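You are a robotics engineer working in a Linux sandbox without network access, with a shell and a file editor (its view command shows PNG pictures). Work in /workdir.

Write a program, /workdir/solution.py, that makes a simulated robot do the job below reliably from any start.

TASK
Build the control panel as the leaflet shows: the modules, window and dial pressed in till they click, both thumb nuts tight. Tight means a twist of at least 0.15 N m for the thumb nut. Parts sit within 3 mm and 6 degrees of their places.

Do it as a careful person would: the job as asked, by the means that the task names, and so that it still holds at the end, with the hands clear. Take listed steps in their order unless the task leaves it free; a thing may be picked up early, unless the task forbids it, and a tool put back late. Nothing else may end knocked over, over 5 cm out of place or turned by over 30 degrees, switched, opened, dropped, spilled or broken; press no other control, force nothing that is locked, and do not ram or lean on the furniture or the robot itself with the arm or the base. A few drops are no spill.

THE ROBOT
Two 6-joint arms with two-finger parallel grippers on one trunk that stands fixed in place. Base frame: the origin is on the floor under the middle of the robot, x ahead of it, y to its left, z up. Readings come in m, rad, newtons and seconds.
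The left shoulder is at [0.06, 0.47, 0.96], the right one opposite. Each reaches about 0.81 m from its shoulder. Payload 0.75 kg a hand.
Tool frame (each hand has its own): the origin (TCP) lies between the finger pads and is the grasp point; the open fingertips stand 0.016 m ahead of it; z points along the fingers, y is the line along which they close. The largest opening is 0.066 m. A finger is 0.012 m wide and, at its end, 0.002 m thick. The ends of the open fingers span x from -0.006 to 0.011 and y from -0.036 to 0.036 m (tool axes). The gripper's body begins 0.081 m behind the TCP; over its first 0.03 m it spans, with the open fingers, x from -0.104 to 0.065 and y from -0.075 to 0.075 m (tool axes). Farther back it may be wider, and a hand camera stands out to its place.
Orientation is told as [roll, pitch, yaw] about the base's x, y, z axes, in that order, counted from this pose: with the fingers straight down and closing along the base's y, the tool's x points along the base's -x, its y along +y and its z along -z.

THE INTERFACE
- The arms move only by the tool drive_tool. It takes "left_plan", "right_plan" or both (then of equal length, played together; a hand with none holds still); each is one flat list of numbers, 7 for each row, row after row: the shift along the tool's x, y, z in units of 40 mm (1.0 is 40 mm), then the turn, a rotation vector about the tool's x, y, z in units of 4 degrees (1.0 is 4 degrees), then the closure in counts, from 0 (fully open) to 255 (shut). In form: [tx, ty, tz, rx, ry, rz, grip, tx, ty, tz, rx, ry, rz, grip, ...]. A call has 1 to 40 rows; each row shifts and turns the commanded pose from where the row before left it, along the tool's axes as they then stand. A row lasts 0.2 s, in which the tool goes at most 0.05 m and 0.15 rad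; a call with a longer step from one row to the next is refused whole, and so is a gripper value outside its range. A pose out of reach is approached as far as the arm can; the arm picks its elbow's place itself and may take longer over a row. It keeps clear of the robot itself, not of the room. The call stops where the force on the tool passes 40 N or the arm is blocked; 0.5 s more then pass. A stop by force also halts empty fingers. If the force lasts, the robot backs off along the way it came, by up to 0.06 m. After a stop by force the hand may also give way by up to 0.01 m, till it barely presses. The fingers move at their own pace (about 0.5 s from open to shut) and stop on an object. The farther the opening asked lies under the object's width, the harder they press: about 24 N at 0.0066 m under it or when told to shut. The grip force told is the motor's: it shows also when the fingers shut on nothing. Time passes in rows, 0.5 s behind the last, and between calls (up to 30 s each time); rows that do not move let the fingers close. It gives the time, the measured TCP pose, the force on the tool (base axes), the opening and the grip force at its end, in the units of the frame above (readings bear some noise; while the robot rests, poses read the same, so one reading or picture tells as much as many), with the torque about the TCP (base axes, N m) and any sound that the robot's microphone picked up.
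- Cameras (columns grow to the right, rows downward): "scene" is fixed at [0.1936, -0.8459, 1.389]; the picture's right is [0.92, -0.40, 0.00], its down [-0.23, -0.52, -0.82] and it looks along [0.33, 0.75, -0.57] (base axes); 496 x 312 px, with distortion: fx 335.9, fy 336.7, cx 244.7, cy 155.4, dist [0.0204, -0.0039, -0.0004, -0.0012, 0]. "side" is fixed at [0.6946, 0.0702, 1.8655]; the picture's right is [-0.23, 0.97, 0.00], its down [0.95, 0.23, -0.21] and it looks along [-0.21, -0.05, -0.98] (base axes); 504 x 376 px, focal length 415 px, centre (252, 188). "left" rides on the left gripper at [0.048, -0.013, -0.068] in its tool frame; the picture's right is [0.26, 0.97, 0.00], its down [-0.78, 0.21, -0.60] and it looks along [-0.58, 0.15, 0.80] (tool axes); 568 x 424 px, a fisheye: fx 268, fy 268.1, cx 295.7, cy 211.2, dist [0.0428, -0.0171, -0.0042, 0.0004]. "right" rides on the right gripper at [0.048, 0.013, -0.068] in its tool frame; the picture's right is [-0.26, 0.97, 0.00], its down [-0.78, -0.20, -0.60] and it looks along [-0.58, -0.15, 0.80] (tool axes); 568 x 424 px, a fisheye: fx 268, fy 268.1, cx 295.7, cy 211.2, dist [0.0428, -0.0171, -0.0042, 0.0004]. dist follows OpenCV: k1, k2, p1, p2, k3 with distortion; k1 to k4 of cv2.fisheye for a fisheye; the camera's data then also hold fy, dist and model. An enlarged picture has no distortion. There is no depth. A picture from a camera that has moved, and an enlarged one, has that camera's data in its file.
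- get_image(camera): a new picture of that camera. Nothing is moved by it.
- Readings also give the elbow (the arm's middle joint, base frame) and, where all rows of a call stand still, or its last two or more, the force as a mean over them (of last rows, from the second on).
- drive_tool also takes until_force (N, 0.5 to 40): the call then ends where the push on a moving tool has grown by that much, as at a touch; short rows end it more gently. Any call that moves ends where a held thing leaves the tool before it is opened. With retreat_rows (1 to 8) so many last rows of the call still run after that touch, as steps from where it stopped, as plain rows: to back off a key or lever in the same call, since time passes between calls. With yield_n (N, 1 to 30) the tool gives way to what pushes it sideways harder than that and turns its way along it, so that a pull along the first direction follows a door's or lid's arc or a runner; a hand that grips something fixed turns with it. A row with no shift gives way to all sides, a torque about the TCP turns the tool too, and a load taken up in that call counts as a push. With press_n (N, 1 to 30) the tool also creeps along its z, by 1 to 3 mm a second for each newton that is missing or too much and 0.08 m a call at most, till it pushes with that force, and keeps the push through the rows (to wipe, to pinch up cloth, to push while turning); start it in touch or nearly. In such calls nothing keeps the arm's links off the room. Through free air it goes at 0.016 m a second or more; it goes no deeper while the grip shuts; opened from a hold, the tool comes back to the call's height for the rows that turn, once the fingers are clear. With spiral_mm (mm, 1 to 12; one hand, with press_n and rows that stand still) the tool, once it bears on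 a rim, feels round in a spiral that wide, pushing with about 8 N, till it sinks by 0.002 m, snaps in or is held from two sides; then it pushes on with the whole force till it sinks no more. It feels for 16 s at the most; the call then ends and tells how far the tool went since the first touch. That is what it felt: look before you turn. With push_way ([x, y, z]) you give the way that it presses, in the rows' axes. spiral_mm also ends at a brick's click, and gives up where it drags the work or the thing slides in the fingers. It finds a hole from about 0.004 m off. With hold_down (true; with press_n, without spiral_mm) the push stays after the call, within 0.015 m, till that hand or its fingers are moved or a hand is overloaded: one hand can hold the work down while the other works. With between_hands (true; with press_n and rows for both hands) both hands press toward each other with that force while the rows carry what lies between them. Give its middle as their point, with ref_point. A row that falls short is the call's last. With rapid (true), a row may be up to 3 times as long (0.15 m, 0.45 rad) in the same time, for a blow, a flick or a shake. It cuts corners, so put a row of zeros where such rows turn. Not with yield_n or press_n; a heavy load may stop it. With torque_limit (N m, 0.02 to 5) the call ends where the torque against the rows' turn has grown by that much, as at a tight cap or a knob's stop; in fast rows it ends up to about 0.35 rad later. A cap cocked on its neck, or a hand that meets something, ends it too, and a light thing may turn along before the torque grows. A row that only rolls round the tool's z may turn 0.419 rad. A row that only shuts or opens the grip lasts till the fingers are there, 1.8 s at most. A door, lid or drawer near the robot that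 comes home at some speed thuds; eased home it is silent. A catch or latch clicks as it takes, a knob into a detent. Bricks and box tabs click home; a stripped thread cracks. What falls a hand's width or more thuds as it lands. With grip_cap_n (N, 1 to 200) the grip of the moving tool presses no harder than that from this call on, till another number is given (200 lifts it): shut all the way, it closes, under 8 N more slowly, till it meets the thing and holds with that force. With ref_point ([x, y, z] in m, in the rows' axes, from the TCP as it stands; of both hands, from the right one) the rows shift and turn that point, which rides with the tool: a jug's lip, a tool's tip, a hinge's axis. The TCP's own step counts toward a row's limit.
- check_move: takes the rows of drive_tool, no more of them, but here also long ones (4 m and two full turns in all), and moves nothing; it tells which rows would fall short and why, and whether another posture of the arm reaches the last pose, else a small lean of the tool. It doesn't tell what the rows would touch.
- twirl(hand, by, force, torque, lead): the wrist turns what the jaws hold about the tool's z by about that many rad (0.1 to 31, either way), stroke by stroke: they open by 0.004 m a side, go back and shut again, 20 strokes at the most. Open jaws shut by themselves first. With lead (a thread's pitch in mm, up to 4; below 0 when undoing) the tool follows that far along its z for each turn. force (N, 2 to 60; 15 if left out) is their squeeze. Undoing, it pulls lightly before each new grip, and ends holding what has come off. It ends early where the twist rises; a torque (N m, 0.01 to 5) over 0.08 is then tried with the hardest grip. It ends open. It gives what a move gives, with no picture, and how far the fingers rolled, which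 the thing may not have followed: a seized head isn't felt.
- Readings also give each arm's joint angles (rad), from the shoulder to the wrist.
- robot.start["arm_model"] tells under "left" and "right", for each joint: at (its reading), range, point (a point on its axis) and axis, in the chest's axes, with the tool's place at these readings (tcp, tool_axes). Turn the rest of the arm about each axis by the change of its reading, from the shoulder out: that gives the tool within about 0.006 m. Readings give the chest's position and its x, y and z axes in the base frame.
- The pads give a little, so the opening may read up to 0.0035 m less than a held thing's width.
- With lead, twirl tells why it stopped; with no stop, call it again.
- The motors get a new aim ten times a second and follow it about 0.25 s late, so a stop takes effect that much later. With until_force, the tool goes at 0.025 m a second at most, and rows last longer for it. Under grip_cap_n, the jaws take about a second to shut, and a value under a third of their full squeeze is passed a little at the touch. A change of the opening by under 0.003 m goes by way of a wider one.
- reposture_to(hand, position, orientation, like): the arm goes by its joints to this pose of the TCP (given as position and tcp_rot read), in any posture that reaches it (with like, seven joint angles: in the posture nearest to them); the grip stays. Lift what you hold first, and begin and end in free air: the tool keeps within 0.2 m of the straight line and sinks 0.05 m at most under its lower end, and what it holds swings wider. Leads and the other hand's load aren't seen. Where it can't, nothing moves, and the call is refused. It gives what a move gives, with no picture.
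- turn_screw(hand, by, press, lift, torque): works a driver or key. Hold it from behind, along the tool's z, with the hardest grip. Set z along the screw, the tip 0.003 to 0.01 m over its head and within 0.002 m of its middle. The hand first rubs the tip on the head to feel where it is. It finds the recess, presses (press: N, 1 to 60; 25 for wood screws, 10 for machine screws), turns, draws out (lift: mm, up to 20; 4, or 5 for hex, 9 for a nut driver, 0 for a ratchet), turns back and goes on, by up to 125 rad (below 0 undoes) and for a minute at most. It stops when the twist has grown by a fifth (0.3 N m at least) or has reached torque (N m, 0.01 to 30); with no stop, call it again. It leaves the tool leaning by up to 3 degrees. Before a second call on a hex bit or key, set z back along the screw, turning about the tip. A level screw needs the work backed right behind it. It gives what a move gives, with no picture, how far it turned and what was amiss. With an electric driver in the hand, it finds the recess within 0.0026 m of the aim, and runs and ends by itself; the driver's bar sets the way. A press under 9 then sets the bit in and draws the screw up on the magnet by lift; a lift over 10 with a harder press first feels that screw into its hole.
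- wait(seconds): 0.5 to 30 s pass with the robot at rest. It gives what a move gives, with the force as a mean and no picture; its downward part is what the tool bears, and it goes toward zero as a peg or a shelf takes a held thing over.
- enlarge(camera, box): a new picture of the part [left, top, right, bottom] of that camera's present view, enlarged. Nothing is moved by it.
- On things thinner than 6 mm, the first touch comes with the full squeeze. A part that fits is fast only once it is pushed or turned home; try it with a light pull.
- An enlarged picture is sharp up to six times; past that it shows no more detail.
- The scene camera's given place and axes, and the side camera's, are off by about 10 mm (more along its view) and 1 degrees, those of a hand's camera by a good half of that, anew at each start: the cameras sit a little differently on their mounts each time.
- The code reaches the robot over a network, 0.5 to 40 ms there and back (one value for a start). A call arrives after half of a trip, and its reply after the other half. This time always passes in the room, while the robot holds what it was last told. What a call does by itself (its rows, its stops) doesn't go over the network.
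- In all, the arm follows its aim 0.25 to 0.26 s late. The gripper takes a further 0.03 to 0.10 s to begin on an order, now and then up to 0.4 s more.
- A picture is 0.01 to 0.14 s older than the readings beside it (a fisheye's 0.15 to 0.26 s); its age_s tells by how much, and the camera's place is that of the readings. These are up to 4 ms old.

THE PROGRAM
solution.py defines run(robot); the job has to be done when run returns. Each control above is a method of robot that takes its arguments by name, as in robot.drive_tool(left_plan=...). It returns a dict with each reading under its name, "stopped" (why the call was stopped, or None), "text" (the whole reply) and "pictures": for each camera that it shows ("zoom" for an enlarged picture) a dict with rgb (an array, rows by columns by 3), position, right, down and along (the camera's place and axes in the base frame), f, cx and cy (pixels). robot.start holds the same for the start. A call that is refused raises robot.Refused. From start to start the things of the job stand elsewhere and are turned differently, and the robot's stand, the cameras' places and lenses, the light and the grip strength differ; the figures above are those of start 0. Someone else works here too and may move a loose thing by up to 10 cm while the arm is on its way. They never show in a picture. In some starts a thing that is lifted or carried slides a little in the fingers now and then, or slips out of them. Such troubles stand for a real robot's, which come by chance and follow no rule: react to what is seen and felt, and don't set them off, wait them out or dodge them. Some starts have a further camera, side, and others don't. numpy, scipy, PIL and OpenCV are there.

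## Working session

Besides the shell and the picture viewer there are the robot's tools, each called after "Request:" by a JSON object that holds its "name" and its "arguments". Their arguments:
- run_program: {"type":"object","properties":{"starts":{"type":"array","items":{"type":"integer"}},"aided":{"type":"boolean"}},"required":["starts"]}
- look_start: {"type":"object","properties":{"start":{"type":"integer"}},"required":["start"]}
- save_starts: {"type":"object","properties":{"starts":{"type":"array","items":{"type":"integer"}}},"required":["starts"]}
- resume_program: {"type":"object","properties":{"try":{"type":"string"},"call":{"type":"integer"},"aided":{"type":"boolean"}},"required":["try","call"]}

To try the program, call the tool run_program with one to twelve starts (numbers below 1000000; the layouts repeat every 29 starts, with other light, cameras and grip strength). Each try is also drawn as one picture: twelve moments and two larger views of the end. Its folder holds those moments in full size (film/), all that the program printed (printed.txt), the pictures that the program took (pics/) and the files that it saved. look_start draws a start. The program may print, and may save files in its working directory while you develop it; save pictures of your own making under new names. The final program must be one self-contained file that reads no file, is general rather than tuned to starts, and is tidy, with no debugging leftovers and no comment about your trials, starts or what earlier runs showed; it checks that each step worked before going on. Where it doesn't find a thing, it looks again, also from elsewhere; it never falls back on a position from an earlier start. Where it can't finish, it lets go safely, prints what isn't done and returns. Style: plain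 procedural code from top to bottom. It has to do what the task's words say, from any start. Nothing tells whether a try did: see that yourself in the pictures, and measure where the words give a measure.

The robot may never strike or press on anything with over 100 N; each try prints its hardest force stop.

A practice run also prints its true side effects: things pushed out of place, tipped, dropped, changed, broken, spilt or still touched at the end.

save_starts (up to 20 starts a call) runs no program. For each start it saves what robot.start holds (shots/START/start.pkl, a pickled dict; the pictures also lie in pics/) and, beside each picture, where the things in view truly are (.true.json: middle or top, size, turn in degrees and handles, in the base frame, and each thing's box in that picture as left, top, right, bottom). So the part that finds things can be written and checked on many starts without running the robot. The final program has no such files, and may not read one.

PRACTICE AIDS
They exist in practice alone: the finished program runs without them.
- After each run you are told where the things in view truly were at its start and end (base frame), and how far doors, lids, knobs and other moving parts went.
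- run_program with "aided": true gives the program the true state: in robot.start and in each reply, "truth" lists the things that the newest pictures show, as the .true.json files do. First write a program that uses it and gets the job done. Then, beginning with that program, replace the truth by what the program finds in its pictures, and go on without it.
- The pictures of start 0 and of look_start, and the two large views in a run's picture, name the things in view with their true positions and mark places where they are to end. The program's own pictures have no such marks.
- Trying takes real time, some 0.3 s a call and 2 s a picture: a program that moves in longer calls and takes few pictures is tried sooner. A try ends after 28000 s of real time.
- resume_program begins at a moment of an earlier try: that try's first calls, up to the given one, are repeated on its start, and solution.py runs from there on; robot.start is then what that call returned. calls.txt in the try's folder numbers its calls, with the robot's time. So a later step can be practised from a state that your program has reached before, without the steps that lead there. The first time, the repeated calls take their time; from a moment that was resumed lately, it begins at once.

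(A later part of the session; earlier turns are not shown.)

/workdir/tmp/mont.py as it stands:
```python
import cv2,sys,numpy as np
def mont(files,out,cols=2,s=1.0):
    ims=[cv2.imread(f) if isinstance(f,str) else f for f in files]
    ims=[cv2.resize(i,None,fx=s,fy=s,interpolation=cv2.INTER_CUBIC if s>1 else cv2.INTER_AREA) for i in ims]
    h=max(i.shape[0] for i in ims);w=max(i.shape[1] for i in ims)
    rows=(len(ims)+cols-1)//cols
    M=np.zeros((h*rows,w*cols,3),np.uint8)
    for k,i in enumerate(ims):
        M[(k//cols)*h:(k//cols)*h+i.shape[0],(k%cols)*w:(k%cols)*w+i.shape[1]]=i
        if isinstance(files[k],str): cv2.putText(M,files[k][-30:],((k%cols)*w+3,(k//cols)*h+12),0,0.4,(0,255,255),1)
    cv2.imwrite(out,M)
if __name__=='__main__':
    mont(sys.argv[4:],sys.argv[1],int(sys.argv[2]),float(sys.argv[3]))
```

```bash
cd /workdir; d=$(ls -d runs/* | tail -1); cat $d/printed.txt; ls $d/pics; cat $d/pics/*zoom.json
```

```text
/workdir/runs/004_start0 ['.link', 'solution.py', 'printed.txt', 'pics']
still wall 0.47 0.7 [0.2783, -0.0761, 1.0525] [-0.017, 0.009, 0.005] [1.7, 3.9, 1.3] 0.0657 None []
time: 0.7
left_position: [0.369, 0.196, 1.0094]
left_tcp_rot: [0.017, 0.017, -0.003]
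left_ft_force: [-3.2, 2.3, -1.6]
left_mean force: [-2.76, 2.09, -1.41]
left_torque: [0.03, -0.14, 0.03]
left_finger_gap: 0.0661
left_grip_force: 0.2
left_joint angles: [0.726, 0.206, 0.0, 1.473, 0.0, 1.487, 0.721]
left_elbow: [0.152, 0.3884, 1.241]
right_position: [0.2783, -0.0761, 1.0525]
right_tcp_rot: [-0.017, 0.009, 0.005]
right_ft_force: [1.7, 3.9, 1.3]
right_mean force: [1.51, 2.45, 1.53]
right_torque: [-0.15, -0.02, -0.02]
right_finger_gap: 0.0657
right_grip_force: 0.1
right_joint angles: [1.065, 0.339, 0.0, 1.134, 0.0, 1.689, 1.059]
right_elbow: [0.1347, -0.3334, 1.2234]
right joints allow a turn about the tool's z of: [1.92, -4.014]
chest position: [-0.0002, -0.0, 0.96]
chest axes: [[1.0, 0.0, 0.0], [0.0, 1.0, 0.0], [0.0, 0.0, 1.0]]
dict_keys(['stopped', 'text', 'time', 'left_position', 'left_tcp_rot', 'left_ft_force', 'left_mean force', 'left_torque', 'left_finger_gap', 'left_grip_force', 'left_joint angles', 'left_elbow', 'right_position', 'right_tcp_rot', 'right_ft_force', 'right_mean force', 'right_torque', 'right_finger_gap', 'right_grip_force', 'right_joint angles', 'right_elbow', "right joints allow a turn about the tool's z of", 'chest position', 'chest axes', 'pictures'])
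x wall 0.96 2.2 [0.3773, -0.0748, 1.0525] [-0.016, 0.012, 0.002] [-11.4, -12.6, -7.2] 0.0657 None []
still wall 0.42 3.0 [0.3775, -0.0746, 1.0527] [-0.014, 0.012, 0.002] [-11.9, -13.6, -7.7] 0.0657 None []
z wall 0.71 4.5 [0.3774, -0.0738, 0.9483] [-0.021, 0.017, 0.004] [8.6, 9.5, 0.6] 0.0657 None []
still wall 0.30 5.2 [0.3774, -0.0739, 0.9478] [-0.021, 0.017, 0.004] [8.2, 9.7, 2.0] 0.0657 None []
still wall 1.28 7.7 [0.3772, -0.074, 0.9478] [-0.021, 0.017, 0.004] [6.5, 9.2, 1.6] 0.0657 None []
y wall 0.41 8.6 [0.3775, -0.0391, 0.9514] [-0.015, 0.014, 0.009] [-9.4, -13.3, -3.0] 0.0657 None []
y-1 wall 0.37 9.3 [0.3778, -0.0387, 0.9513] [-0.015, 0.014, 0.007] [-4.9, -6.6, -1.0] 0.0657 None []
y-1 wall 0.31 10.0 [0.3778, -0.0387, 0.9513] [-0.015, 0.014, 0.007] [-5.0, -5.5, -0.3] 0.0657 None []
y-1 wall 0.34 10.7 [0.3782, -0.0385, 0.9509] [-0.014, 0.012, 0.007] [3.0, 3.8, 1.8] 0.0657 None []
y-1 wall 0.57 11.4 [0.3775, -0.0394, 0.9476] [-0.019, 0.015, 0.007] [7.2, 10.2, 2.9] 0.0657 None []
y-1 wall 0.40 12.2 [0.3766, -0.0402, 0.9456] [-0.023, 0.018, 0.007] [8.8, 12.8, 2.7] 0.0657 None []
y-1 wall 0.46 12.9 [0.3761, -0.0409, 0.943] [-0.026, 0.021, 0.007] [11.2, 14.6, 1.6] 0.0657 None []
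y-1 wall 0.41 13.7 [0.3754, -0.042, 0.9407] [-0.028, 0.023, 0.007] [10.3, 16.2, 0.1] 0.0657 None []
y-1 wall 0.36 14.4 [0.3752, -0.0428, 0.9413] [-0.028, 0.023, 0.007] [11.7, 16.1, 1.9] 0.0657 None []
y-1 wall 0.47 15.1 [0.3752, -0.0429, 0.9414] [-0.028, 0.023, 0.007] [10.6, 16.1, 2.0] 0.0657 None []
y-1 wall 0.36 15.8 [0.3745, -0.0438, 0.9421] [-0.028, 0.023, 0.006] [11.1, 15.4, 1.6] 0.0657 None []
x-1 wall 0.69 16.5 [0.3745, -0.0439, 0.9421] [-0.028, 0.023, 0.006] [10.2, 15.6, 1.5] 0.0657 None []
x-1 wall 0.35 17.2 [0.3736, -0.045, 0.942] [-0.028, 0.023, 0.006] [11.6, 16.3, 1.2] 0.0657 None []
x-1 wall 0.33 18.0 [0.3733, -0.0456, 0.9416] [-0.028, 0.023, 0.006] [11.1, 15.8, 0.9] 0.0657 None []
x-1 wall 0.37 18.7 [0.3732, -0.0457, 0.9417] [-0.028, 0.023, 0.006] [10.5, 15.3, 1.1] 0.0657 None []
x-1 wall 0.38 19.4 [0.373, -0.0463, 0.9425] [-0.028, 0.023, 0.006] [11.5, 15.1, 2.5] 0.0657 None []
x-1 wall 0.32 20.1 [0.3724, -0.0471, 0.9421] [-0.028, 0.023, 0.006] [11.4, 15.1, 1.5] 0.0657 None []
x-1 wall 0.32 20.8 [0.3723, -0.0472, 0.9419] [-0.028, 0.023, 0.006] [12.0, 13.7, 1.4] 0.0657 None []
x-1 wall 0.31 21.5 [0.3719, -0.0472, 0.9417] [-0.028, 0.023, 0.006] [12.0, 15.3, 1.6] 0.0657 None []
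x-1 wall 0.62 22.2 [0.3714, -0.0468, 0.9424] [-0.026, 0.021, 0.005] [11.6, 14.1, 0.5] 0.0657 None []
x-1 wall 0.39 22.9 [0.3695, -0.0475, 0.9423] [-0.028, 0.023, 0.005] [11.6, 15.4, 1.6] 0.0657 None []
z+1 wall 0.33 23.7 [0.3692, -0.0478, 0.9424] [-0.03, 0.023, 0.005] [4.2, 5.1, -2.0] 0.0657 None []
z+1 wall 0.36 24.4 [0.369, -0.048, 0.9426] [-0.032, 0.024, 0.005] [4.2, 5.1, -1.4] 0.0657 None []
z+1 wall 0.43 25.1 [0.3684, -0.0488, 0.9428] [-0.035, 0.028, 0.005] [-0.3, -3.2, -4.5] 0.0657 None []
z+1 wall 0.30 25.8 [0.368, -0.0487, 0.9438] [-0.035, 0.028, 0.005] [-1.2, -2.2, -5.4] 0.0657 None []
z+1 wall 0.33 26.5 [0.3684, -0.0482, 0.9463] [-0.033, 0.026, 0.005] [0.1, -3.0, -4.1] 0.0657 None []
z+1 wall 0.42 27.2 [0.3685, -0.048, 0.9466] [-0.033, 0.026, 0.005] [-1.1, -1.9, -4.7] 0.0657 None []
z+1 wall 0.56 27.9 [0.3684, -0.0482, 0.9469] [-0.033, 0.026, 0.005] [1.9, 1.6, -3.0] 0.0657 None []
z+1 wall 0.38 28.6 [0.3681, -0.0485, 0.9474] [-0.033, 0.026, 0.005] [2.1, 1.4, -4.3] 0.0657 None []
z+1 wall 0.37 29.4 [0.368, -0.0488, 0.9478] [-0.035, 0.028, 0.005] [-0.3, -0.3, -4.5] 0.0657 None []
z+1 wall 0.38 30.1 [0.3678, -0.0492, 0.9487] [-0.037, 0.03, 0.005] [1.6, 0.6, -5.2] 0.0657 None []
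z+1 wall 0.36 30.8 [0.3678, -0.0491, 0.949] [-0.037, 0.028, 0.005] [1.4, 0.8, -4.2] 0.0657 None []
z+1 wall 0.34 31.5 [0.3675, -0.0493, 0.9498] [-0.037, 0.03, 0.005] [1.2, 1.1, -5.4] 0.0657 None []
z+1 wall 0.39 32.2 [0.368, -0.0484, 0.953] [-0.033, 0.026, 0.005] [-0.4, -2.3, -5.2] 0.0657 None []
z+1 wall 0.44 32.9 [0.3679, -0.0484, 0.9538] [-0.035, 0.028, 0.005] [-0.2, -0.9, -5.5] 0.0657 None []
z-1 wall 0.70 33.6 [0.3681, -0.0482, 0.9541] [-0.033, 0.027, 0.005] [3.5, 3.7, -1.6] 0.0657 None []
z-1 wall 0.50 34.3 [0.3681, -0.0479, 0.9541] [-0.032, 0.025, 0.005] [2.5, 3.6, -2.1] 0.0657 None []
z-1 wall 0.41 35.0 [0.3689, -0.0471, 0.9542] [-0.026, 0.021, 0.006] [9.9, 12.1, 1.3] 0.0657 None []
z-1 wall 0.36 35.8 [0.3691, -0.0467, 0.9542] [-0.025, 0.019, 0.005] [10.0, 13.5, 1.8] 0.0657 None []
z-1 wall 0.32 36.5 [0.3692, -0.0464, 0.9541] [-0.023, 0.019, 0.005] [8.8, 10.9, 0.5] 0.0657 None []
z-1 wall 0.31 37.2 [0.369, -0.0469, 0.9522] [-0.025, 0.019, 0.005] [9.3, 14.1, 2.1] 0.0657 None []
z-1 wall 0.32 37.9 [0.3692, -0.0466, 0.9522] [-0.023, 0.019, 0.005] [8.5, 11.9, 2.2] 0.0657 None []
z-1 wall 0.40 38.8 [0.3692, -0.0464, 0.9519] [-0.021, 0.017, 0.005] [8.6, 11.7, 2.7] 0.0657 None []
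z-1 wall 0.57 39.5 [0.3692, -0.0464, 0.9507] [-0.021, 0.017, 0.007] [9.6, 11.1, 2.5] 0.0657 None []
z-1 wall 0.34 40.2 [0.3687, -0.0468, 0.9492] [-0.024, 0.019, 0.007] [9.6, 11.9, 0.8] 0.0657 None []
z-1 wall 0.44 40.9 [0.3688, -0.0466, 0.9488] [-0.023, 0.019, 0.007] [9.6, 11.2, 1.7] 0.0657 None []
z-1 wall 0.47 41.6 [0.3688, -0.0465, 0.9488] [-0.023, 0.018, 0.007] [7.8, 9.6, 1.4] 0.0657 None []
z-1 wall 0.47 42.4 [0.3692, -0.0463, 0.9485] [-0.021, 0.017, 0.007] [8.5, 10.0, 2.1] 0.0657 None []
z-1 wall 0.35 43.1 [0.3687, -0.0466, 0.947] [-0.021, 0.017, 0.007] [7.5, 10.5, 1.2] 0.0657 None []
rz wall 0.47 43.8 [0.369, -0.0463, 0.9455] [-0.019, 0.018, 0.0] [9.3, 11.7, 1.6] 0.0657 None []
rz wall 0.45 44.5 [0.3683, -0.0475, 0.9454] [-0.026, 0.019, -0.007] [3.1, 4.0, -0.9] 0.0657 None []
rz wall 0.72 45.2 [0.3683, -0.0475, 0.9455] [-0.026, 0.019, -0.014] [0.3, 0.8, -1.8] 0.0657 None []
rz wall 0.40 45.9 [0.3683, -0.0475, 0.9456] [-0.026, 0.019, -0.019] [0.8, 0.2, -2.2] 0.0657 None []
rz wall 0.31 46.6 [0.3683, -0.0475, 0.9457] [-0.026, 0.019, -0.025] [1.0, 0.2, -1.2] 0.0657 None []
rz wall 0.33 47.4 [0.3683, -0.0474, 0.9458] [-0.026, 0.019, -0.033] [1.7, 1.1, -1.4] 0.0657 None []
g wall 0.40 48.3 [0.3682, -0.0473, 0.946] [-0.026, 0.019, -0.035] [3.2, 2.2, -1.1] 0.0531 None []
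g wall 0.52 49.2 [0.3681, -0.0473, 0.9461] [-0.026, 0.017, -0.035] [2.1, 2.0, -0.9] 0.0401 None []
g wall 0.55 49.9 [0.3681, -0.0472, 0.9462] [-0.026, 0.017, -0.035] [2.1, 2.7, -0.9] 0.027 None []
g wall 0.66 50.6 [0.3681, -0.0471, 0.9462] [-0.025, 0.017, -0.035] [3.8, 5.1, 1.8] 0.0139 None []
g wall 0.38 51.3 [0.3681, -0.0471, 0.9463] [-0.025, 0.017, -0.035] [3.5, 3.5, 0.4] 0.0061 None []
g wall 0.36 52.2 [0.3681, -0.0468, 0.946] [-0.023, 0.015, -0.035] [9.2, 12.0, 2.2] 0.0001 None []
g wall 0.55 53.3 [0.3674, -0.0483, 0.9458] [-0.031, 0.021, -0.035] [-2.6, -4.4, -2.6] 0.0656 None []
wait wall 5.17 63.8 [0.3676, -0.0474, 0.9475] [-0.028, 0.018, -0.035] [2.0, 1.5, -1.5] 0.0656 None []
1.2462992668151855 taken dict_keys(['stopped', 'text', 'taken', 'pictures'])
0.9203157424926758 1.49 times; it has an f, cx and cy of its own
0.76796555519104 0.49 times; it has an f, cx and cy of its own
0.3587334156036377 6.72 times; it has an f, cx and cy of its own
0.40656518936157227 taken
0.15727567672729492 right hand would fall short: row 1 (row 1: the arm is stretched; short by 0.521 m and 0.0 rad; no clear posture reaches the last pose from here)
cpu 0.15332889556884766 0.12523423
000_left.json
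000_left.png
000_right.json
000_right.png
000_scene.json
000_scene.png
000_side.json
000_side.png
080_right.json
080_right.png
081_zoom.json
081_zoom.png
082_zoom.json
082_zoom.png
083_zoom.json
083_zoom.png
084_scene.json
084_scene.png
{"position": [0.3217, -0.0316, 1.0162], "right": [0.287, 0.9574, -0.0303], "down": [0.7798, -0.2152, 0.5879], "along": [0.5564, -0.1923, -0.8084], "f": 400.0, "cx": 273.4, "cy": 310.3, "age_s": 0.168}{"position": [0.3217, -0.0316, 1.0162], "right": [0.287, 0.9574, -0.0303], "down": [0.7798, -0.2152, 0.5879], "along": [0.5564, -0.1923, -0.8083], "f": 132.4, "cx": 283.8, "cy": 283.8, "age_s": 0.178}{"position": [0.6946, 0.0702, 1.8655], "right": [-0.232, 0.9727, 0.0], "down": [0.9504, 0.2267, -0.2129], "along": [-0.2071, -0.0494, -0.9771], "f": 2786.9, "cx": -322.6, "cy": -887.4, "age_s": 0.029}
```

```bash
mkdir -p /workdir/dev; cd /workdir
cat > dev/base.py <<'E'
import numpy as np, cv2, pickle, time
from scipy.spatial.transform import Rotation as Rot
R0=np.diag([-1.,1,-1])
class Log:
    def __init__(s,robot):
        s.r=robot; s.start=robot.start; s.f=open('log.pkl','wb'); s.put('start',{},robot.start); s.last=robot.start
    def put(s,name,kw,r):
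        q={k:(v if k!='pictures' else {c:{a:b for a,b in p.items() if a!='rgb'} for c,p in v.items()}) for k,v in r.items()}
        pickle.dump((name,kw,q,time.time()),s.f); s.f.flush()
    def __getattr__(s,name):
        def f(**kw):
            r=getattr(s.r,name)(**kw); s.put(name,kw,r)
            if 'left_position' in r: s.last=r
            return r
        return f
def pose(r,h):
    return np.array(r[h+'_position']), Rot.from_euler('xyz',r[h+'_tcp_rot']).as_matrix()@R0
def ori(roll=0,pitch=0,yaw=0): return Rot.from_euler('xyz',[roll,pitch,yaw],degrees=True).as_matrix()@R0
def rows_to(p0,Ra,p1,Rb,grip,step=.045,n=None):
    rv=Rot.from_matrix(Ra.T@Rb).as_rotvec()
    n=n or int(max(1,np.ceil(np.linalg.norm(p1-p0)/step),np.ceil(np.linalg.norm(rv)/.14)))
    out=[];R=Ra
    for i in range(n):
        out+=list(R.T@(p1-p0)/n/.04)+list(np.degrees(rv/n)/4)+[grip]
        R=R@Rot.from_rotvec(rv/n).as_matrix()
    return [float(x) for x in out]
def go(robot,h,p,R,grip=0,**kw):
    p0,Ra=pose(robot.last,h)
    r=robot.drive_tool(**{h+'_plan':rows_to(p0,Ra,np.array(p,float),R,grip)},**kw)
    if r['stopped']: print('STOP',r['stopped'])
    return r
E
cat > dev/e1.py <<'E'
def run(robot):
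    robot=Log(robot); h='right'
    go(robot,h,[.5,-.05,.86],ori())
    Z=[0]*7
    def d(rows): return robot.drive_tool(right_plan=[float(x) for x in rows])
    for i in range(12): d(Z)
    rng=np.random.default_rng(0)
    for i in range(20):
        v=rng.normal(size=3)*.002/.04
        d(list(v)+[0]*4)
    for i in range(3): robot.wait(seconds=1)
    for i in range(8):
        v=rng.normal(size=3)*.015/.04
        d(list(v)+[0]*4); d(Z); d(Z)
E
cat dev/base.py dev/e1.py > solution.py
```

```text
(no output)
```

Request:
{"name": "run_program", "arguments": {"starts": [0,1,2,3]}}

```text
start 0: the program ran to its end; ended at 47 s after 60 calls; force stops 0; side effects: none; picture: runs/005_start0/film.png
truly, at the start (base frame, m): panel housing middle [0.563, -0.037, 0.771], turned -90.0 degrees; circuit board middle [0.428, -0.032, 0.767], turned -90.0 degrees; grey push button middle [0.626, 0.17, 0.764], turned -28.0 degrees; grey push button middle [0.544, 0.382, 0.764], turned 131.0 degrees; grey push button middle [0.455, 0.277, 0.764], turned 24.0 degrees; grey push button middle [0.357, -0.049, 0.764], turned 39.0 degrees; green push button middle [0.662, 0.247, 0.764], turned -108.0 degrees; red push button middle [0.516, 0.326, 0.764], turned -27.0 degrees; light ring middle [0.507, 0.437, 0.745], turned -107.0 degrees; fascia middle [0.529, -0.285, 0.764], turned 0.0 degrees; display module middle [0.373, 0.17, 0.758], turned -44.0 degrees; selector switch middle [0.516, 0.201, 0.767], turned -139.0 degrees; relay middle [0.59, 0.329, 0.757], turned -56.0 degrees; relay middle [0.645, 0.345, 0.757], turned 70.0 degrees; coding plug middle [0.554, 0.434, 0.749], turned -11.0 degrees; buzzer middle [0.41, 0.406, 0.756], turned 9.0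 degrees
truly, at the end (base frame, m): panel housing middle [0.563, -0.037, 0.771], turned -90.0 degrees; circuit board middle [0.428, -0.032, 0.767], turned -90.0 degrees; grey push button middle [0.626, 0.17, 0.764], turned -28.0 degrees; grey push button middle [0.544, 0.382, 0.764], turned 131.0 degrees; grey push button middle [0.455, 0.277, 0.764], turned 24.0 degrees; grey push button middle [0.357, -0.049, 0.764], turned 39.0 degrees; green push button middle [0.662, 0.247, 0.764], turned -108.0 degrees; red push button middle [0.516, 0.326, 0.764], turned -27.0 degrees; light ring middle [0.507, 0.437, 0.745], turned -107.0 degrees; fascia middle [0.529, -0.285, 0.764], turned 0.0 degrees; display module middle [0.373, 0.17, 0.758], turned -44.0 degrees; selector switch middle [0.516, 0.201, 0.767], turned -139.0 degrees; relay middle [0.59, 0.329, 0.757], turned -56.0 degrees; relay middle [0.645, 0.345, 0.757], turned 70.0 degrees; coding plug middle [0.554, 0.434, 0.749], turned -11.0 degrees; buzzer middle [0.41, 0.406, 0.756], turned 9.0 degrees

start 1: the program ran to its end; ended at 46 s after 60 calls; force stops 0; side effects: none; picture: runs/005_start1/film.png
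truly, at the start (base frame, m): panel housing middle [0.584, -0.002, 0.771], turned 89.0 degrees; circuit board middle [0.422, -0.03, 0.767], turned -90.0 degrees; grey push button middle [0.61, 0.194, 0.764], turned 119.0 degrees; grey push button middle [0.369, 0.274, 0.764], turned -46.0 degrees; grey push button middle [0.417, 0.253, 0.764], turned 50.0 degrees; grey push button middle [0.674, 0.267, 0.764], turned -35.0 degrees; green push button middle [0.667, 0.33, 0.764], turned -112.0 degrees; red push button middle [0.339, 0.113, 0.764], turned -12.0 degrees; light ring middle [0.618, 0.306, 0.754], turned -3.0 degrees; fascia middle [0.595, -0.362, 0.755], turned -90.0 degrees; display module middle [0.588, 0.398, 0.758], turned 94.0 degrees; selector switch middle [0.474, 0.47, 0.758], turned -33.0 degrees; relay middle [0.497, 0.1, 0.757], turned -96.0 degrees; relay middle [0.398, 0.404, 0.757], turned -155.0 degrees; coding plug middle [0.487, 0.141, 0.757], turned 66.0 degrees; buzzer middle [0.475, 0.403, 0.756], turned -10.0 degrees
truly, at the end (base frame, m): panel housing middle [0.584, -0.002, 0.771], turned 89.0 degrees; circuit board middle [0.422, -0.03, 0.767], turned -90.0 degrees; grey push button middle [0.61, 0.194, 0.764], turned 119.0 degrees; grey push button middle [0.369, 0.274, 0.764], turned -46.0 degrees; grey push button middle [0.417, 0.253, 0.764], turned 50.0 degrees; grey push button middle [0.674, 0.267, 0.764], turned -35.0 degrees; green push button middle [0.667, 0.33, 0.764], turned -112.0 degrees; red push button middle [0.339, 0.113, 0.764], turned -12.0 degrees; light ring middle [0.618, 0.306, 0.754], turned -3.0 degrees; fascia middle [0.595, -0.362, 0.755], turned -90.0 degrees; display module middle [0.588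, 0.398, 0.758], turned 94.0 degrees; selector switch middle [0.474, 0.47, 0.758], turned -33.0 degrees; relay middle [0.497, 0.1, 0.757], turned -96.0 degrees; relay middle [0.398, 0.404, 0.757], turned -155.0 degrees; coding plug middle [0.487, 0.141, 0.757], turned 66.0 degrees; buzzer middle [0.475, 0.403, 0.756], turned -10.0 degrees

start 2: the program ran to its end; ended at 49 s after 60 calls; force stops 0; side effects: none; picture: runs/005_start2/film.png
truly, at the start (base frame, m): panel housing middle [0.557, -0.035, 0.771], turned -90.0 degrees; circuit board middle [0.427, 0.0, 0.767], turned 83.0 degrees; grey push button middle [0.563, 0.401, 0.764], turned -154.0 degrees; grey push button middle [0.569, 0.255, 0.764], turned 50.0 degrees; grey push button middle [0.352, 0.352, 0.764], turned 137.0 degrees; grey push button middle [0.423, 0.394, 0.764], turned 166.0 degrees; green push button middle [0.338, -0.016, 0.764], turned -42.0 degrees; red push button middle [0.623, 0.293, 0.764], turned -62.0 degrees; light ring middle [0.4, 0.447, 0.745], turned -97.0 degrees; fascia middle [0.633, -0.39, 0.761], turned 49.0 degrees; display module middle [0.379, 0.212, 0.758], turned 30.0 degrees; selector switch middle [0.555, 0.158, 0.767], turned 48.0 degrees; relay middle [0.493, 0.24, 0.757], turned 93.0 degrees; relay middle [0.516, 0.358, 0.757], turned 36.0 degrees; coding plug middle [0.615, 0.182, 0.757], turned 11.0 degrees; buzzer middle [0.502, 0.18, 0.756], turned -104.0 degrees
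truly, at the end (base frame, m): panel housing middle [0.557, -0.035, 0.771], turned -90.0 degrees; circuit board middle [0.427, 0.0, 0.767], turned 83.0 degrees; grey push button middle [0.563, 0.401, 0.764], turned -154.0 degrees; grey push button middle [0.569, 0.255, 0.764], turned 50.0 degrees; grey push button middle [0.352, 0.352, 0.764], turned 137.0 degrees; grey push button middle [0.423, 0.394, 0.764], turned 166.0 degrees; green push button middle [0.338, -0.016, 0.764], turned -42.0 degrees; red push button middle [0.623, 0.293, 0.764], turned -62.0 degrees; light ring middle [0.4, 0.447, 0.745], turned -97.0 degrees; fascia middle [0.633, -0.39, 0.761], turned 49.0 degrees; display module middle [0.379, 0.212, 0.758], turned 30.0 degrees; selector switch middle [0.555, 0.158, 0.767], turned 48.0 degrees; relay middle [0.493, 0.24, 0.757], turned 93.0 degrees; relay middle [0.516, 0.358, 0.757], turned 36.0 degrees; coding plug middle [0.615, 0.182, 0.757], turned 11.0 degrees; buzzer middle [0.502, 0.18, 0.756], turned -104.0 degrees

start 3: the program ran to its end; ended at 47 s after 60 calls; force stops 0; side effects: none; picture: runs/005_start3/film.png
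truly, at the start (base frame, m): panel housing middle [0.527, 0.202, 0.771], turned -90.0 degrees; circuit board middle [0.392, 0.206, 0.767], turned -90.0 degrees; grey push button middle [0.313, 0.589, 0.764], turned -159.0 degrees; grey push button middle [0.306, 0.548, 0.764], turned -28.0 degrees; grey push button middle [0.31, 0.372, 0.764], turned 176.0 degrees; grey push button middle [0.55, 0.624, 0.764], turned -59.0 degrees; green push button middle [0.606, 0.376, 0.764], turned -121.0 degrees; red push button middle [0.334, 0.509, 0.764], turned -179.0 degrees; light ring middle [0.575, 0.539, 0.754], turned -87.0 degrees; fascia middle [0.494, -0.046, 0.764], turned 0.0 degrees; display module middle [0.429, 0.621, 0.758], turned 82.0 degrees; selector switch middle [0.398, 0.525, 0.767], turned 101.0 degrees; relay middle [0.617, 0.201, 0.757], turned 49.0 degrees; relay middle [0.545, 0.435, 0.757], turned -136.0 degrees; coding plug middle [0.454, 0.402, 0.757], turned 165.0 degrees; buzzer middle [0.311, 0.416, 0.756], turned 149.0 degrees
truly, at the end (base frame, m): panel housing middle [0.527, 0.202, 0.771], turned -90.0 degrees; circuit board middle [0.392, 0.206, 0.767], turned -90.0 degrees; grey push button middle [0.313, 0.589, 0.764], turned -159.0 degrees; grey push button middle [0.306, 0.548, 0.764], turned -28.0 degrees; grey push button middle [0.31, 0.372, 0.764], turned 176.0 degrees; grey push button middle [0.55, 0.624, 0.764], turned -59.0 degrees; green push button middle [0.606, 0.376, 0.764], turned -121.0 degrees; red push button middle [0.334, 0.509, 0.764], turned -179.0 degrees; light ring middle [0.575, 0.539, 0.754], turned -87.0 degrees; fascia middle [0.494, -0.047, 0.764], turned 1.0 degrees; display module middle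 [0.429, 0.621, 0.758], turned 82.0 degrees; selector switch middle [0.398, 0.525, 0.767], turned 101.0 degrees; relay middle [0.617, 0.201, 0.757], turned 49.0 degrees; relay middle [0.545, 0.435, 0.757], turned -136.0 degrees; coding plug middle [0.454, 0.402, 0.757], turned 165.0 degrees; buzzer middle [0.311, 0.416, 0.756], turned 149.0 degrees
```

```bash
cd /workdir; cat > dev/an.py <<'E'
import pickle,glob,numpy as np,json,cv2,sys
from scipy.spatial.transform import Rotation as Rot
sys.path.insert(0,'/workdir/tmp')
from mont import mont
np.set_printoptions(precision=3,suppress=True,linewidth=200)
def rundir(n):
    return n if isinstance(n,str) else glob.glob('/workdir/runs/%03d_*'%n)[0]
def load(n):
    out=[]
    with open(rundir(n)+'/log.pkl','rb') as f:
        while True:
            try: out.append(pickle.load(f))
            except (EOFError,pickle.UnpicklingError): break
    return out
def fk(m,q,chest=(0,0,.96)):
    R=np.eye(3);t=np.zeros(3);A=[];P=[]
    for i in (0,1,3,4,5,6):
        a=np.array(m['axis'][i]);a/=np.linalg.norm(a);p=np.array(m['point'][i])
        A.append(R@a);P.append(R@p+t)
        Ri=Rot.from_rotvec(a*(q[i]-m['at'][i])).as_matrix()
        t=R@(p-Ri@p)+t;R=R@Ri
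    p=R@np.array(m['tcp'])+t
    A=np.array(A);P=np.array(P)
    J=np.vstack([np.cross(A,p-P).T,A.T])
    return p+chest,R@np.array(m['tool_axes']).T,J
E
cd dev; python3 - <<'E'
from an import *
for n in (5,6,7,8):
    L=load(n); print(rundir(n),L[0][3]%1000,L[-1][3]%1000,L[-1][2]['time'])
E
```

```text
/workdir/runs/005_start1 610.4190504550934 635.1347625255585 46.4Traceback (most recent call last):
  File "<stdin>", line 3, in <module>
  File "/workdir/dev/an.py", line 10, in load
    with open(rundir(n)+'/log.pkl','rb') as f:
              ~~~~~~^^^
  File "/workdir/dev/an.py", line 7, in rundir
    return n if isinstance(n,str) else glob.glob('/workdir/runs/%03d_*'%n)[0]
                                       ~~~~~~~~~~~~~~~~~~~~~~~~~~~~~~~~~~~^^^
IndexError: list index out of range
```

```bash
cd /workdir/dev; python3 - <<'E'
import re
s=open('an.py').read()
s=s.replace("""def rundir(n):
    return n if isinstance(n,str) else glob.glob('/workdir/runs/%03d_*'%n)[0]""","""def rundir(n):
    if isinstance(n,tuple): return glob.glob('/workdir/runs/%03d_start%d'%n)[0]
    return n if isinstance(n,str) else sorted(glob.glob('/workdir/runs/%03d_*'%n))[0]""")
open('an.py','w').write(s)
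from an import *
from base import pose
for n in range(4):
    L=load((5,n)); print(L[0][3]%1000,L[-1][3]%1000,L[-1][2]['time'])
def ik(m,q,p,R):
    q=np.array(q,float)
    for i in range(20):
        p0,R0,J=fk(m,q)
        e=np.r_[p-p0,Rot.from_matrix(R@R0.T).as_rotvec()]
        q[[0,1,3,4,5,6]]+=np.linalg.solve(J,e)
    return q
np.set_printoptions(precision=1,suppress=True,linewidth=200,formatter={'float':lambda x:'%5.1f'%x})
L=load((5,0)); m=L[0][2]['arm_model']['right']; p,R=pose(L[0][2],'right')
for k,(name,kw,r,t) in enumerate(L[1:]):
    for row in np.reshape(kw.get('right_plan',[]),(-1,7)):
        p=p+R@row[:3]*.04; R=R@Rot.from_rotvec(np.radians(row[3:6]*4)).as_matrix()
    pm,Rm=pose(r,'right'); q=ik(m,r['right_joint angles'],pm,Rm); qc=ik(m,q,p,R)
    J=fk(m,q)[2]; tau=-J.T@np.r_[r['right_ft_force'],r['right_torque']]
    if k<45: print(k,(p-pm)*1e3,(qc-q)[[0,1,3,4,5,6]]*1e3,tau*10)
E
```

```text
612.8216924667358 637.1377828121185 47.3
610.4190504550934 635.1347625255585 46.4
610.4171760082245 634.6672775745392 48.8
614.0552325248718 638.2358293533325 46.6
0 [ 19.7   2.1 -13.3] [-19.4 143.1 -237.9  -2.8  84.9 -17.8] [  3.5   4.1   2.7   1.9   1.1  -0.6]
1 [ 19.1   1.8 -14.1] [-19.3 -84.3 224.2  -2.2 -144.9 -18.7] [  1.8   4.2   7.0   1.4   8.4  -0.6]
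2 [ 19.1   1.8 -13.9] [-19.3  97.3 -143.2  -2.1  40.9 -18.6] [ -1.4   8.9   8.2   0.0   6.4  -0.8]
3 [ 19.1   1.9 -13.8] [-18.7 -20.5  94.3  -3.6 -80.1 -18.3] [  2.1   3.3   6.6   1.2   8.8  -0.5]
4 [ 19.1   1.9 -13.7] [-18.7 -419.6 899.8  -3.6 -486.6 -18.5] [ -2.4   6.0   7.2  -0.2   7.3  -0.6]
5 [ 19.2   2.0 -13.6] [-18.7 6302.3 -12552.8  -3.6 6244.2 -18.3] [ -1.6  10.4   9.5  -0.2   7.4  -0.6]
6 [ 19.2   2.0 -13.6] [-18.7 6302.3 -12552.8  -3.6 6244.2 -18.3] [  1.8  10.2   9.9   1.2   8.3  -0.6]
7 [ 19.3   2.0 -13.6] [-18.8 -675.9 1417.1  -3.6 -747.6 -18.7] [ -0.9   8.7   7.9   0.4   6.1  -0.8]
8 [ 19.3   2.0 -13.5] [-18.8 108.7 -167.6  -3.6  52.5 -18.3] [ -3.2   6.9   7.8  -0.2   7.5  -0.7]
9 [ 19.3   2.1 -13.5] [135254.2 27817.1 7495.9 -91588.5 -113853.6 -38537.3] [ -2.5   4.9   6.4   0.0   6.8  -0.5]
10 [ 19.3   2.1 -13.4] [-2887.6 -76204.9 179306.5 -8177338.2 -96532.1 8154436.7] [  2.5   4.1   4.4   1.3   3.9  -0.9]
11 [ 19.3   2.1 -13.3] [-19.0 12897.8 -25750.9  -2.8 12846.0 -18.3] [ -5.9   5.6   5.4  -1.6   4.4  -0.4]
12 [ 19.4   2.2 -13.3] [-19.0 12831.9 -25618.2  -2.8 12779.3 -18.2] [ -3.5   5.6   5.9  -0.3   5.2  -0.7]
13 [ 18.8   1.7 -12.4] [-18.6 1498.4 -2977.9  -3.4 1471.7 -17.4] [ -5.8  10.7  12.5  -1.4  12.1  -0.2]
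14 [ 21.1   2.9  -2.5] [-19.8  11.0  -8.2  -4.1 -31.1 -18.1] [ -4.2   3.3  24.1  -1.1  36.1  -0.7]
15 [ 18.8   5.2  -3.2] [-15.2  24.2 -32.0  -2.0 -17.0 -13.2] [ -3.9   3.9  23.8  -0.4  33.8   0.7]
16 [ 21.6   4.0  -4.2] [-19.0 12561.4 -25102.3  -4.1 12512.6 -17.2] [ -0.9 -24.6 -17.3   0.5  -7.7   0.1]
17 [ 23.8   1.4 -16.0] [-24.7 -114.1 292.3  -3.6 -184.5 -24.3] [ -2.4  -8.5 -14.6  -0.3 -18.1  -0.8]
18 [ 25.0  -0.0 -15.4] [-27.7 6205.5 -12349.7  -3.6 6137.9 -27.3] [ -3.7   4.2  -4.1  -0.8 -11.4  -1.2]
19 [ 24.2   1.8 -15.8] [-24.6 12463.9 -24864.2  -3.6 12394.0 -22.3] [  1.7   8.6   0.9   1.0  -6.4  -0.4]
20 [ 23.7   2.8  -1.9] [-23.0 379.3 -751.9  -3.4 349.3 -21.0] [  5.4   0.8  24.1   2.4  37.1  -0.3]
21 [ 22.9   4.2  -1.3] [-20.5  41.8 -72.5  -3.4   4.5 -17.6] [ -0.8   7.0  30.9  -0.2  41.5  -0.0]
22 [ 24.7   3.2  -3.9] [-23.4 -97.9 219.9  -4.1 -148.9 -21.7] [ -1.6 -27.5 -20.2  -0.2  -9.7  -0.0]
23 [ 25.2   1.3  -9.9] [-26.4 -6155.4 12349.7  -3.5 -6210.6 -24.8] [  0.1 -24.0 -23.9   1.1 -19.4  -0.3]
24 [ 24.0   1.7 -10.6] [-24.6 -32.1 108.7  -3.5 -90.0 -23.0] [ -0.2  -0.3  -0.0   0.6  -0.1   0.2]
25 [ 25.0   1.1 -12.3] [-26.2 169.4 -292.5  -4.2 111.8 -24.7] [  1.0  -6.7  -9.5   0.9 -10.2  -0.5]
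26 [ 26.3   2.7   1.1] [-26.3  12.7 -22.0  -3.3 -24.0 -24.1] [ -0.6  15.1  38.2   0.2  42.6  -0.2]
27 [ 23.4   4.3  -0.7] [-20.9 211.0 -416.9  -4.0 174.8 -18.7] [ -0.6  -2.0  19.5   0.3  28.4   0.7]
28 [ 22.6   5.5  -7.7] [-18.3 203.8 -378.0  -4.1 153.0 -16.3] [ -1.9 -19.5 -22.4  -0.0 -17.6   1.2]
29 [ 22.2   4.8  -8.5] [-19.3 -184.1 407.8  -3.6 -242.7 -16.5] [  1.0  -9.4  -6.3   0.6  -2.4   0.6]
30 [ 23.0   2.9 -14.8] [-22.2 -541.5 1150.9  -3.6 -618.6 -21.7] [  5.6 -22.6 -36.1   2.3 -35.7   0.1]
31 [ 22.0   0.0 -19.0] [-24.2 109.6 -150.7  -4.3  42.6 -22.7] [ -0.2  -4.0 -13.4  -0.2 -19.2  -0.5]
32 [ 24.1   1.3  -4.3] [-25.3 951.9 -1901.6  -4.2 925.7 -23.0] [ -6.1   6.6  25.6  -1.7  33.8  -0.1]
33 [ 24.4   1.7  -3.4] [-25.4 -638.5 1306.9  -3.7 -694.6 -23.8] [ -2.1   4.4  21.9  -0.9  29.5  -0.4]
34 [ 24.4   1.7  -3.6] [ 54.1 82733.9 -165390.9 -1416.2 82633.1 -1355.1] [  2.6   3.4  18.8   0.8  25.4  -0.6]
35 [ 24.3   1.7  -3.9] [-25.1  68.5 -118.9  -4.3  26.4 -23.2] [ -0.6   0.6  16.1  -0.0  23.5  -0.7]
36 [ 25.9   4.2   1.3] [-23.6 168.8 -339.9  -2.7 137.8 -25.0] [ -0.3  15.2  50.0  -0.6  50.1  -1.0]
37 [ 25.6   4.5   0.8] [-22.9 173.2 -346.8  -2.8 143.2 -24.3] [ -2.6  -1.4  25.2  -0.7  30.2  -0.6]
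38 [ 25.5   4.7   0.8] [-21.8 174.6 -349.5  -4.9 145.1 -23.0] [  3.7  -5.0  21.6   1.5  27.8  -1.1]
39 [ 24.8   2.0 -15.7] [-24.5 -57.0 173.9  -3.4 -123.3 -24.5] [  4.5 -24.5 -43.0   1.8 -41.0  -1.2]
40 [ 24.5   1.7 -15.4] [-24.6 6580.9 -13109.2  -3.4 6521.9 -24.4] [  1.3 -23.9 -42.9   0.9 -41.4  -0.9]
41 [ 24.4   1.7 -15.4] [-24.5 25198.0 -50338.9  -3.4 25134.5 -24.4] [ -4.0 -21.9 -40.8  -1.1 -39.9  -1.1]
42 [ 22.5   1.1 -15.3] [-24.4 439.7 -831.1  -3.6 387.9 -15.0] [ -6.3  24.1  25.2  -0.7  16.4   0.8]
43 [ 22.7   0.8 -14.7] [-25.0 272.6 -495.7  -3.6 219.6 -15.7] [ -5.1  15.4  21.9  -1.2  17.7   1.0]
44 [ 22.7   0.9 -14.6] [-24.9 251.2 -452.8  -3.6 198.1 -15.6] [  0.0  21.5  24.2   0.7  16.8   0.8]
```

```bash
cd /workdir
cat > dev/e2.py <<'E'
def proj(p,X):
    d=np.array(X)-p['position']; return np.array([p['cx']+p['f']*(d@p['right'])/(d@p['along']),p['cy']+p['f']*(d@p['down'])/(d@p['along'])])
def run(robot):
    robot=Log(robot)
    T={t['name']:t for t in robot.start['truth']}
    go(robot,'right',[.3,-.45,1.05],ori()); go(robot,'left',[.3,.45,1.05],ori())
    p=robot.get_image(camera='side')['pictures']['side']
    c=proj(p,T['circuit board']['centre'])
    robot.enlarge(camera='side',box=[int(x) for x in (c[0]-90,c[1]-70,c[0]+90,c[1]+70)])
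    hy=T['panel housing']['centre'][1]
    for h,s in (('left',1),('right',-1)):
        for y in (.05,.2,.35,.5):
            go(robot,h,[.36,s*y,.95],ori(pitch=0))
            robot.enlarge(camera=h,box=[110,0,480,330])
E
cat dev/base.py dev/e2.py > solution.py
```

```text
(no output)
```

Request:
{"name": "run_program", "arguments": {"starts": [16,20,21], "aided": true}}

```text
start 16: the program ran to its end; ended at 17 s after 20 calls; force stops 0; side effects: none; picture: runs/006_start16/film.png
truly, at the start (base frame, m): panel housing middle [0.525, -0.011, 0.771], turned -93.0 degrees; circuit board middle [0.373, -0.065, 0.767], turned -93.0 degrees; grey push button middle [0.619, 0.025, 0.764], turned 128.0 degrees; grey push button middle [0.422, 0.314, 0.764], turned 172.0 degrees; grey push button middle [0.612, 0.346, 0.764], turned -97.0 degrees; grey push button middle [0.427, 0.281, 0.764], turned 172.0 degrees; green push button middle [0.417, 0.393, 0.764], turned -40.0 degrees; red push button middle [0.63, 0.089, 0.764], turned 4.0 degrees; light ring middle [0.483, 0.398, 0.754], turned 45.0 degrees; fascia middle [0.632, -0.347, 0.763], turned -28.0 degrees; display module middle [0.404, 0.132, 0.758], turned -171.0 degrees; selector switch middle [0.351, 0.375, 0.767], turned -31.0 degrees; relay middle [0.403, 0.248, 0.757], turned -115.0 degrees; relay middle [0.326, 0.324, 0.757], turned 74.0 degrees; coding plug middle [0.386, 0.441, 0.757], turned 1.0 degrees; buzzer middle [0.638, 0.296, 0.756], turned 62.0 degrees
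truly, at the end (base frame, m): panel housing middle [0.525, -0.011, 0.771], turned -93.0 degrees; circuit board middle [0.373, -0.065, 0.767], turned -93.0 degrees; grey push button middle [0.619, 0.025, 0.764], turned 128.0 degrees; grey push button middle [0.422, 0.314, 0.764], turned 172.0 degrees; grey push button middle [0.612, 0.346, 0.764], turned -97.0 degrees; grey push button middle [0.427, 0.281, 0.764], turned 172.0 degrees; green push button middle [0.417, 0.393, 0.764], turned -40.0 degrees; red push button middle [0.63, 0.089, 0.764], turned 4.0 degrees; light ring middle [0.483, 0.398, 0.754], turned 45.0 degrees; fascia middle [0.632, -0.347, 0.763], turned -28.0 degrees; display module middle [0.404, 0.132, 0.758], turned -171.0 degrees; selector switch middle [0.351, 0.375, 0.767], turned -31.0 degrees; relay middle [0.403, 0.248, 0.757], turned -115.0 degrees; relay middle [0.326, 0.324, 0.757], turned 74.0 degrees; coding plug middle [0.386, 0.441, 0.757], turned 1.0 degrees; buzzer middle [0.638, 0.296, 0.756], turned 62.0 degrees

start 20: the program ran to its end; ended at 17 s after 20 calls; force stops 0; side effects: none; picture: runs/006_start20/film.png
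truly, at the start (base frame, m): panel housing middle [0.557, -0.035, 0.771], turned -90.0 degrees; circuit board middle [0.403, -0.097, 0.767], turned 101.0 degrees; grey push button middle [0.636, 0.338, 0.764], turned 68.0 degrees; grey push button middle [0.385, 0.407, 0.764], turned 92.0 degrees; grey push button middle [0.442, 0.142, 0.764], turned -130.0 degrees; grey push button middle [0.485, 0.408, 0.764], turned -57.0 degrees; green push button middle [0.551, 0.153, 0.764], turned -130.0 degrees; red push button middle [0.342, 0.193, 0.764], turned 41.0 degrees; light ring middle [0.571, 0.321, 0.754], turned 36.0 degrees; fascia middle [0.65, -0.433, 0.758], turned -76.0 degrees; display module middle [0.434, 0.218, 0.758], turned -166.0 degrees; selector switch middle [0.539, 0.43, 0.762], turned -84.0 degrees; relay middle [0.504, 0.22, 0.757], turned 112.0 degrees; relay middle [0.452, 0.262, 0.757], turned -2.0 degrees; coding plug middle [0.605, 0.264, 0.757], turned 158.0 degrees; buzzer middle [0.436, 0.294, 0.756], turned 120.0 degrees
truly, at the end (base frame, m): panel housing middle [0.557, -0.035, 0.771], turned -90.0 degrees; circuit board middle [0.403, -0.097, 0.767], turned 101.0 degrees; grey push button middle [0.636, 0.338, 0.764], turned 68.0 degrees; grey push button middle [0.385, 0.407, 0.764], turned 92.0 degrees; grey push button middle [0.442, 0.142, 0.764], turned -130.0 degrees; grey push button middle [0.485, 0.408, 0.764], turned -57.0 degrees; green push button middle [0.551, 0.153, 0.764], turned -130.0 degrees; red push button middle [0.342, 0.193, 0.764], turned 41.0 degrees; light ring middle [0.571, 0.321, 0.754], turned 36.0 degrees; fascia middle [0.65, -0.433, 0.758], turned -76.0 degrees; display module middle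 [0.434, 0.218, 0.758], turned -166.0 degrees; selector switch middle [0.539, 0.43, 0.762], turned -84.0 degrees; relay middle [0.504, 0.22, 0.757], turned 112.0 degrees; relay middle [0.452, 0.262, 0.757], turned -2.0 degrees; coding plug middle [0.605, 0.264, 0.757], turned 158.0 degrees; buzzer middle [0.436, 0.294, 0.756], turned 120.0 degrees

start 21: the program ran to its end; ended at 17 s after 20 calls; force stops 0; side effects: none; picture: runs/006_start21/film.png
truly, at the start (base frame, m): panel housing middle [0.514, -0.065, 0.771], turned -84.0 degrees; circuit board middle [0.324, -0.038, 0.767], turned 80.0 degrees; grey push button middle [0.51, 0.358, 0.764], turned -124.0 degrees; grey push button middle [0.575, 0.248, 0.764], turned 144.0 degrees; grey push button middle [0.359, 0.273, 0.764], turned -14.0 degrees; grey push button middle [0.478, 0.207, 0.764], turned 43.0 degrees; green push button middle [0.312, 0.327, 0.764], turned 110.0 degrees; red push button middle [0.336, 0.219, 0.764], turned -10.0 degrees; light ring middle [0.597, 0.298, 0.754], turned -180.0 degrees; fascia middle [0.445, -0.303, 0.764], turned 0.0 degrees; display module middle [0.306, 0.165, 0.758], turned 16.0 degrees; selector switch middle [0.322, 0.381, 0.767], turned -55.0 degrees; relay middle [0.377, 0.393, 0.757], turned -111.0 degrees; relay middle [0.452, 0.176, 0.757], turned -2.0 degrees; coding plug middle [0.417, 0.104, 0.757], turned 55.0 degrees; buzzer middle [0.457, 0.383, 0.756], turned -34.0 degrees
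truly, at the end (base frame, m): panel housing middle [0.514, -0.065, 0.771], turned -84.0 degrees; circuit board middle [0.324, -0.038, 0.767], turned 80.0 degrees; grey push button middle [0.51, 0.358, 0.764], turned -124.0 degrees; grey push button middle [0.575, 0.248, 0.764], turned 144.0 degrees; grey push button middle [0.359, 0.273, 0.764], turned -14.0 degrees; grey push button middle [0.478, 0.207, 0.764], turned 43.0 degrees; green push button middle [0.312, 0.327, 0.764], turned 110.0 degrees; red push button middle [0.336, 0.219, 0.764], turned -10.0 degrees; light ring middle [0.597, 0.298, 0.754], turned -180.0 degrees; fascia middle [0.445, -0.303, 0.764], turned 0.0 degrees; display module middle [0.306, 0.165, 0.758], turned 16.0 degrees; selector switch middle [0.322, 0.381, 0.767], turned -55.0 degrees; relay middle [0.377, 0.393, 0.757], turned -111.0 degrees; relay middle [0.452, 0.176, 0.757], turned -2.0 degrees; coding plug middle [0.417, 0.104, 0.757], turned 55.0 degrees; buzzer middle [0.457, 0.383, 0.756], turned -34.0 degrees
```

```bash
cd /workdir; ls runs/006_start16/pics | grep png | tr '\n' ' '; python3 tmp/mont.py tmp/a.png 4 1.0 runs/006_start{16,20,21}/pics/00[1-9]_side.png runs/004_start0/pics/083_zoom.png $(for s in 16 20 21; do ls runs/006_start$s/pics/*zoom.png | head -1; done) $(ls runs/006_start16/pics/*zoom.png | sed -n 2p)
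```

```text
000_left.png 000_right.png 000_scene.png 000_side.png 003_side.png 004_zoom.png 007_zoom.png 009_zoom.png 011_zoom.png 013_zoom.png 016_zoom.png 018_zoom.png 020_zoom.png 022_zoom.png 
```

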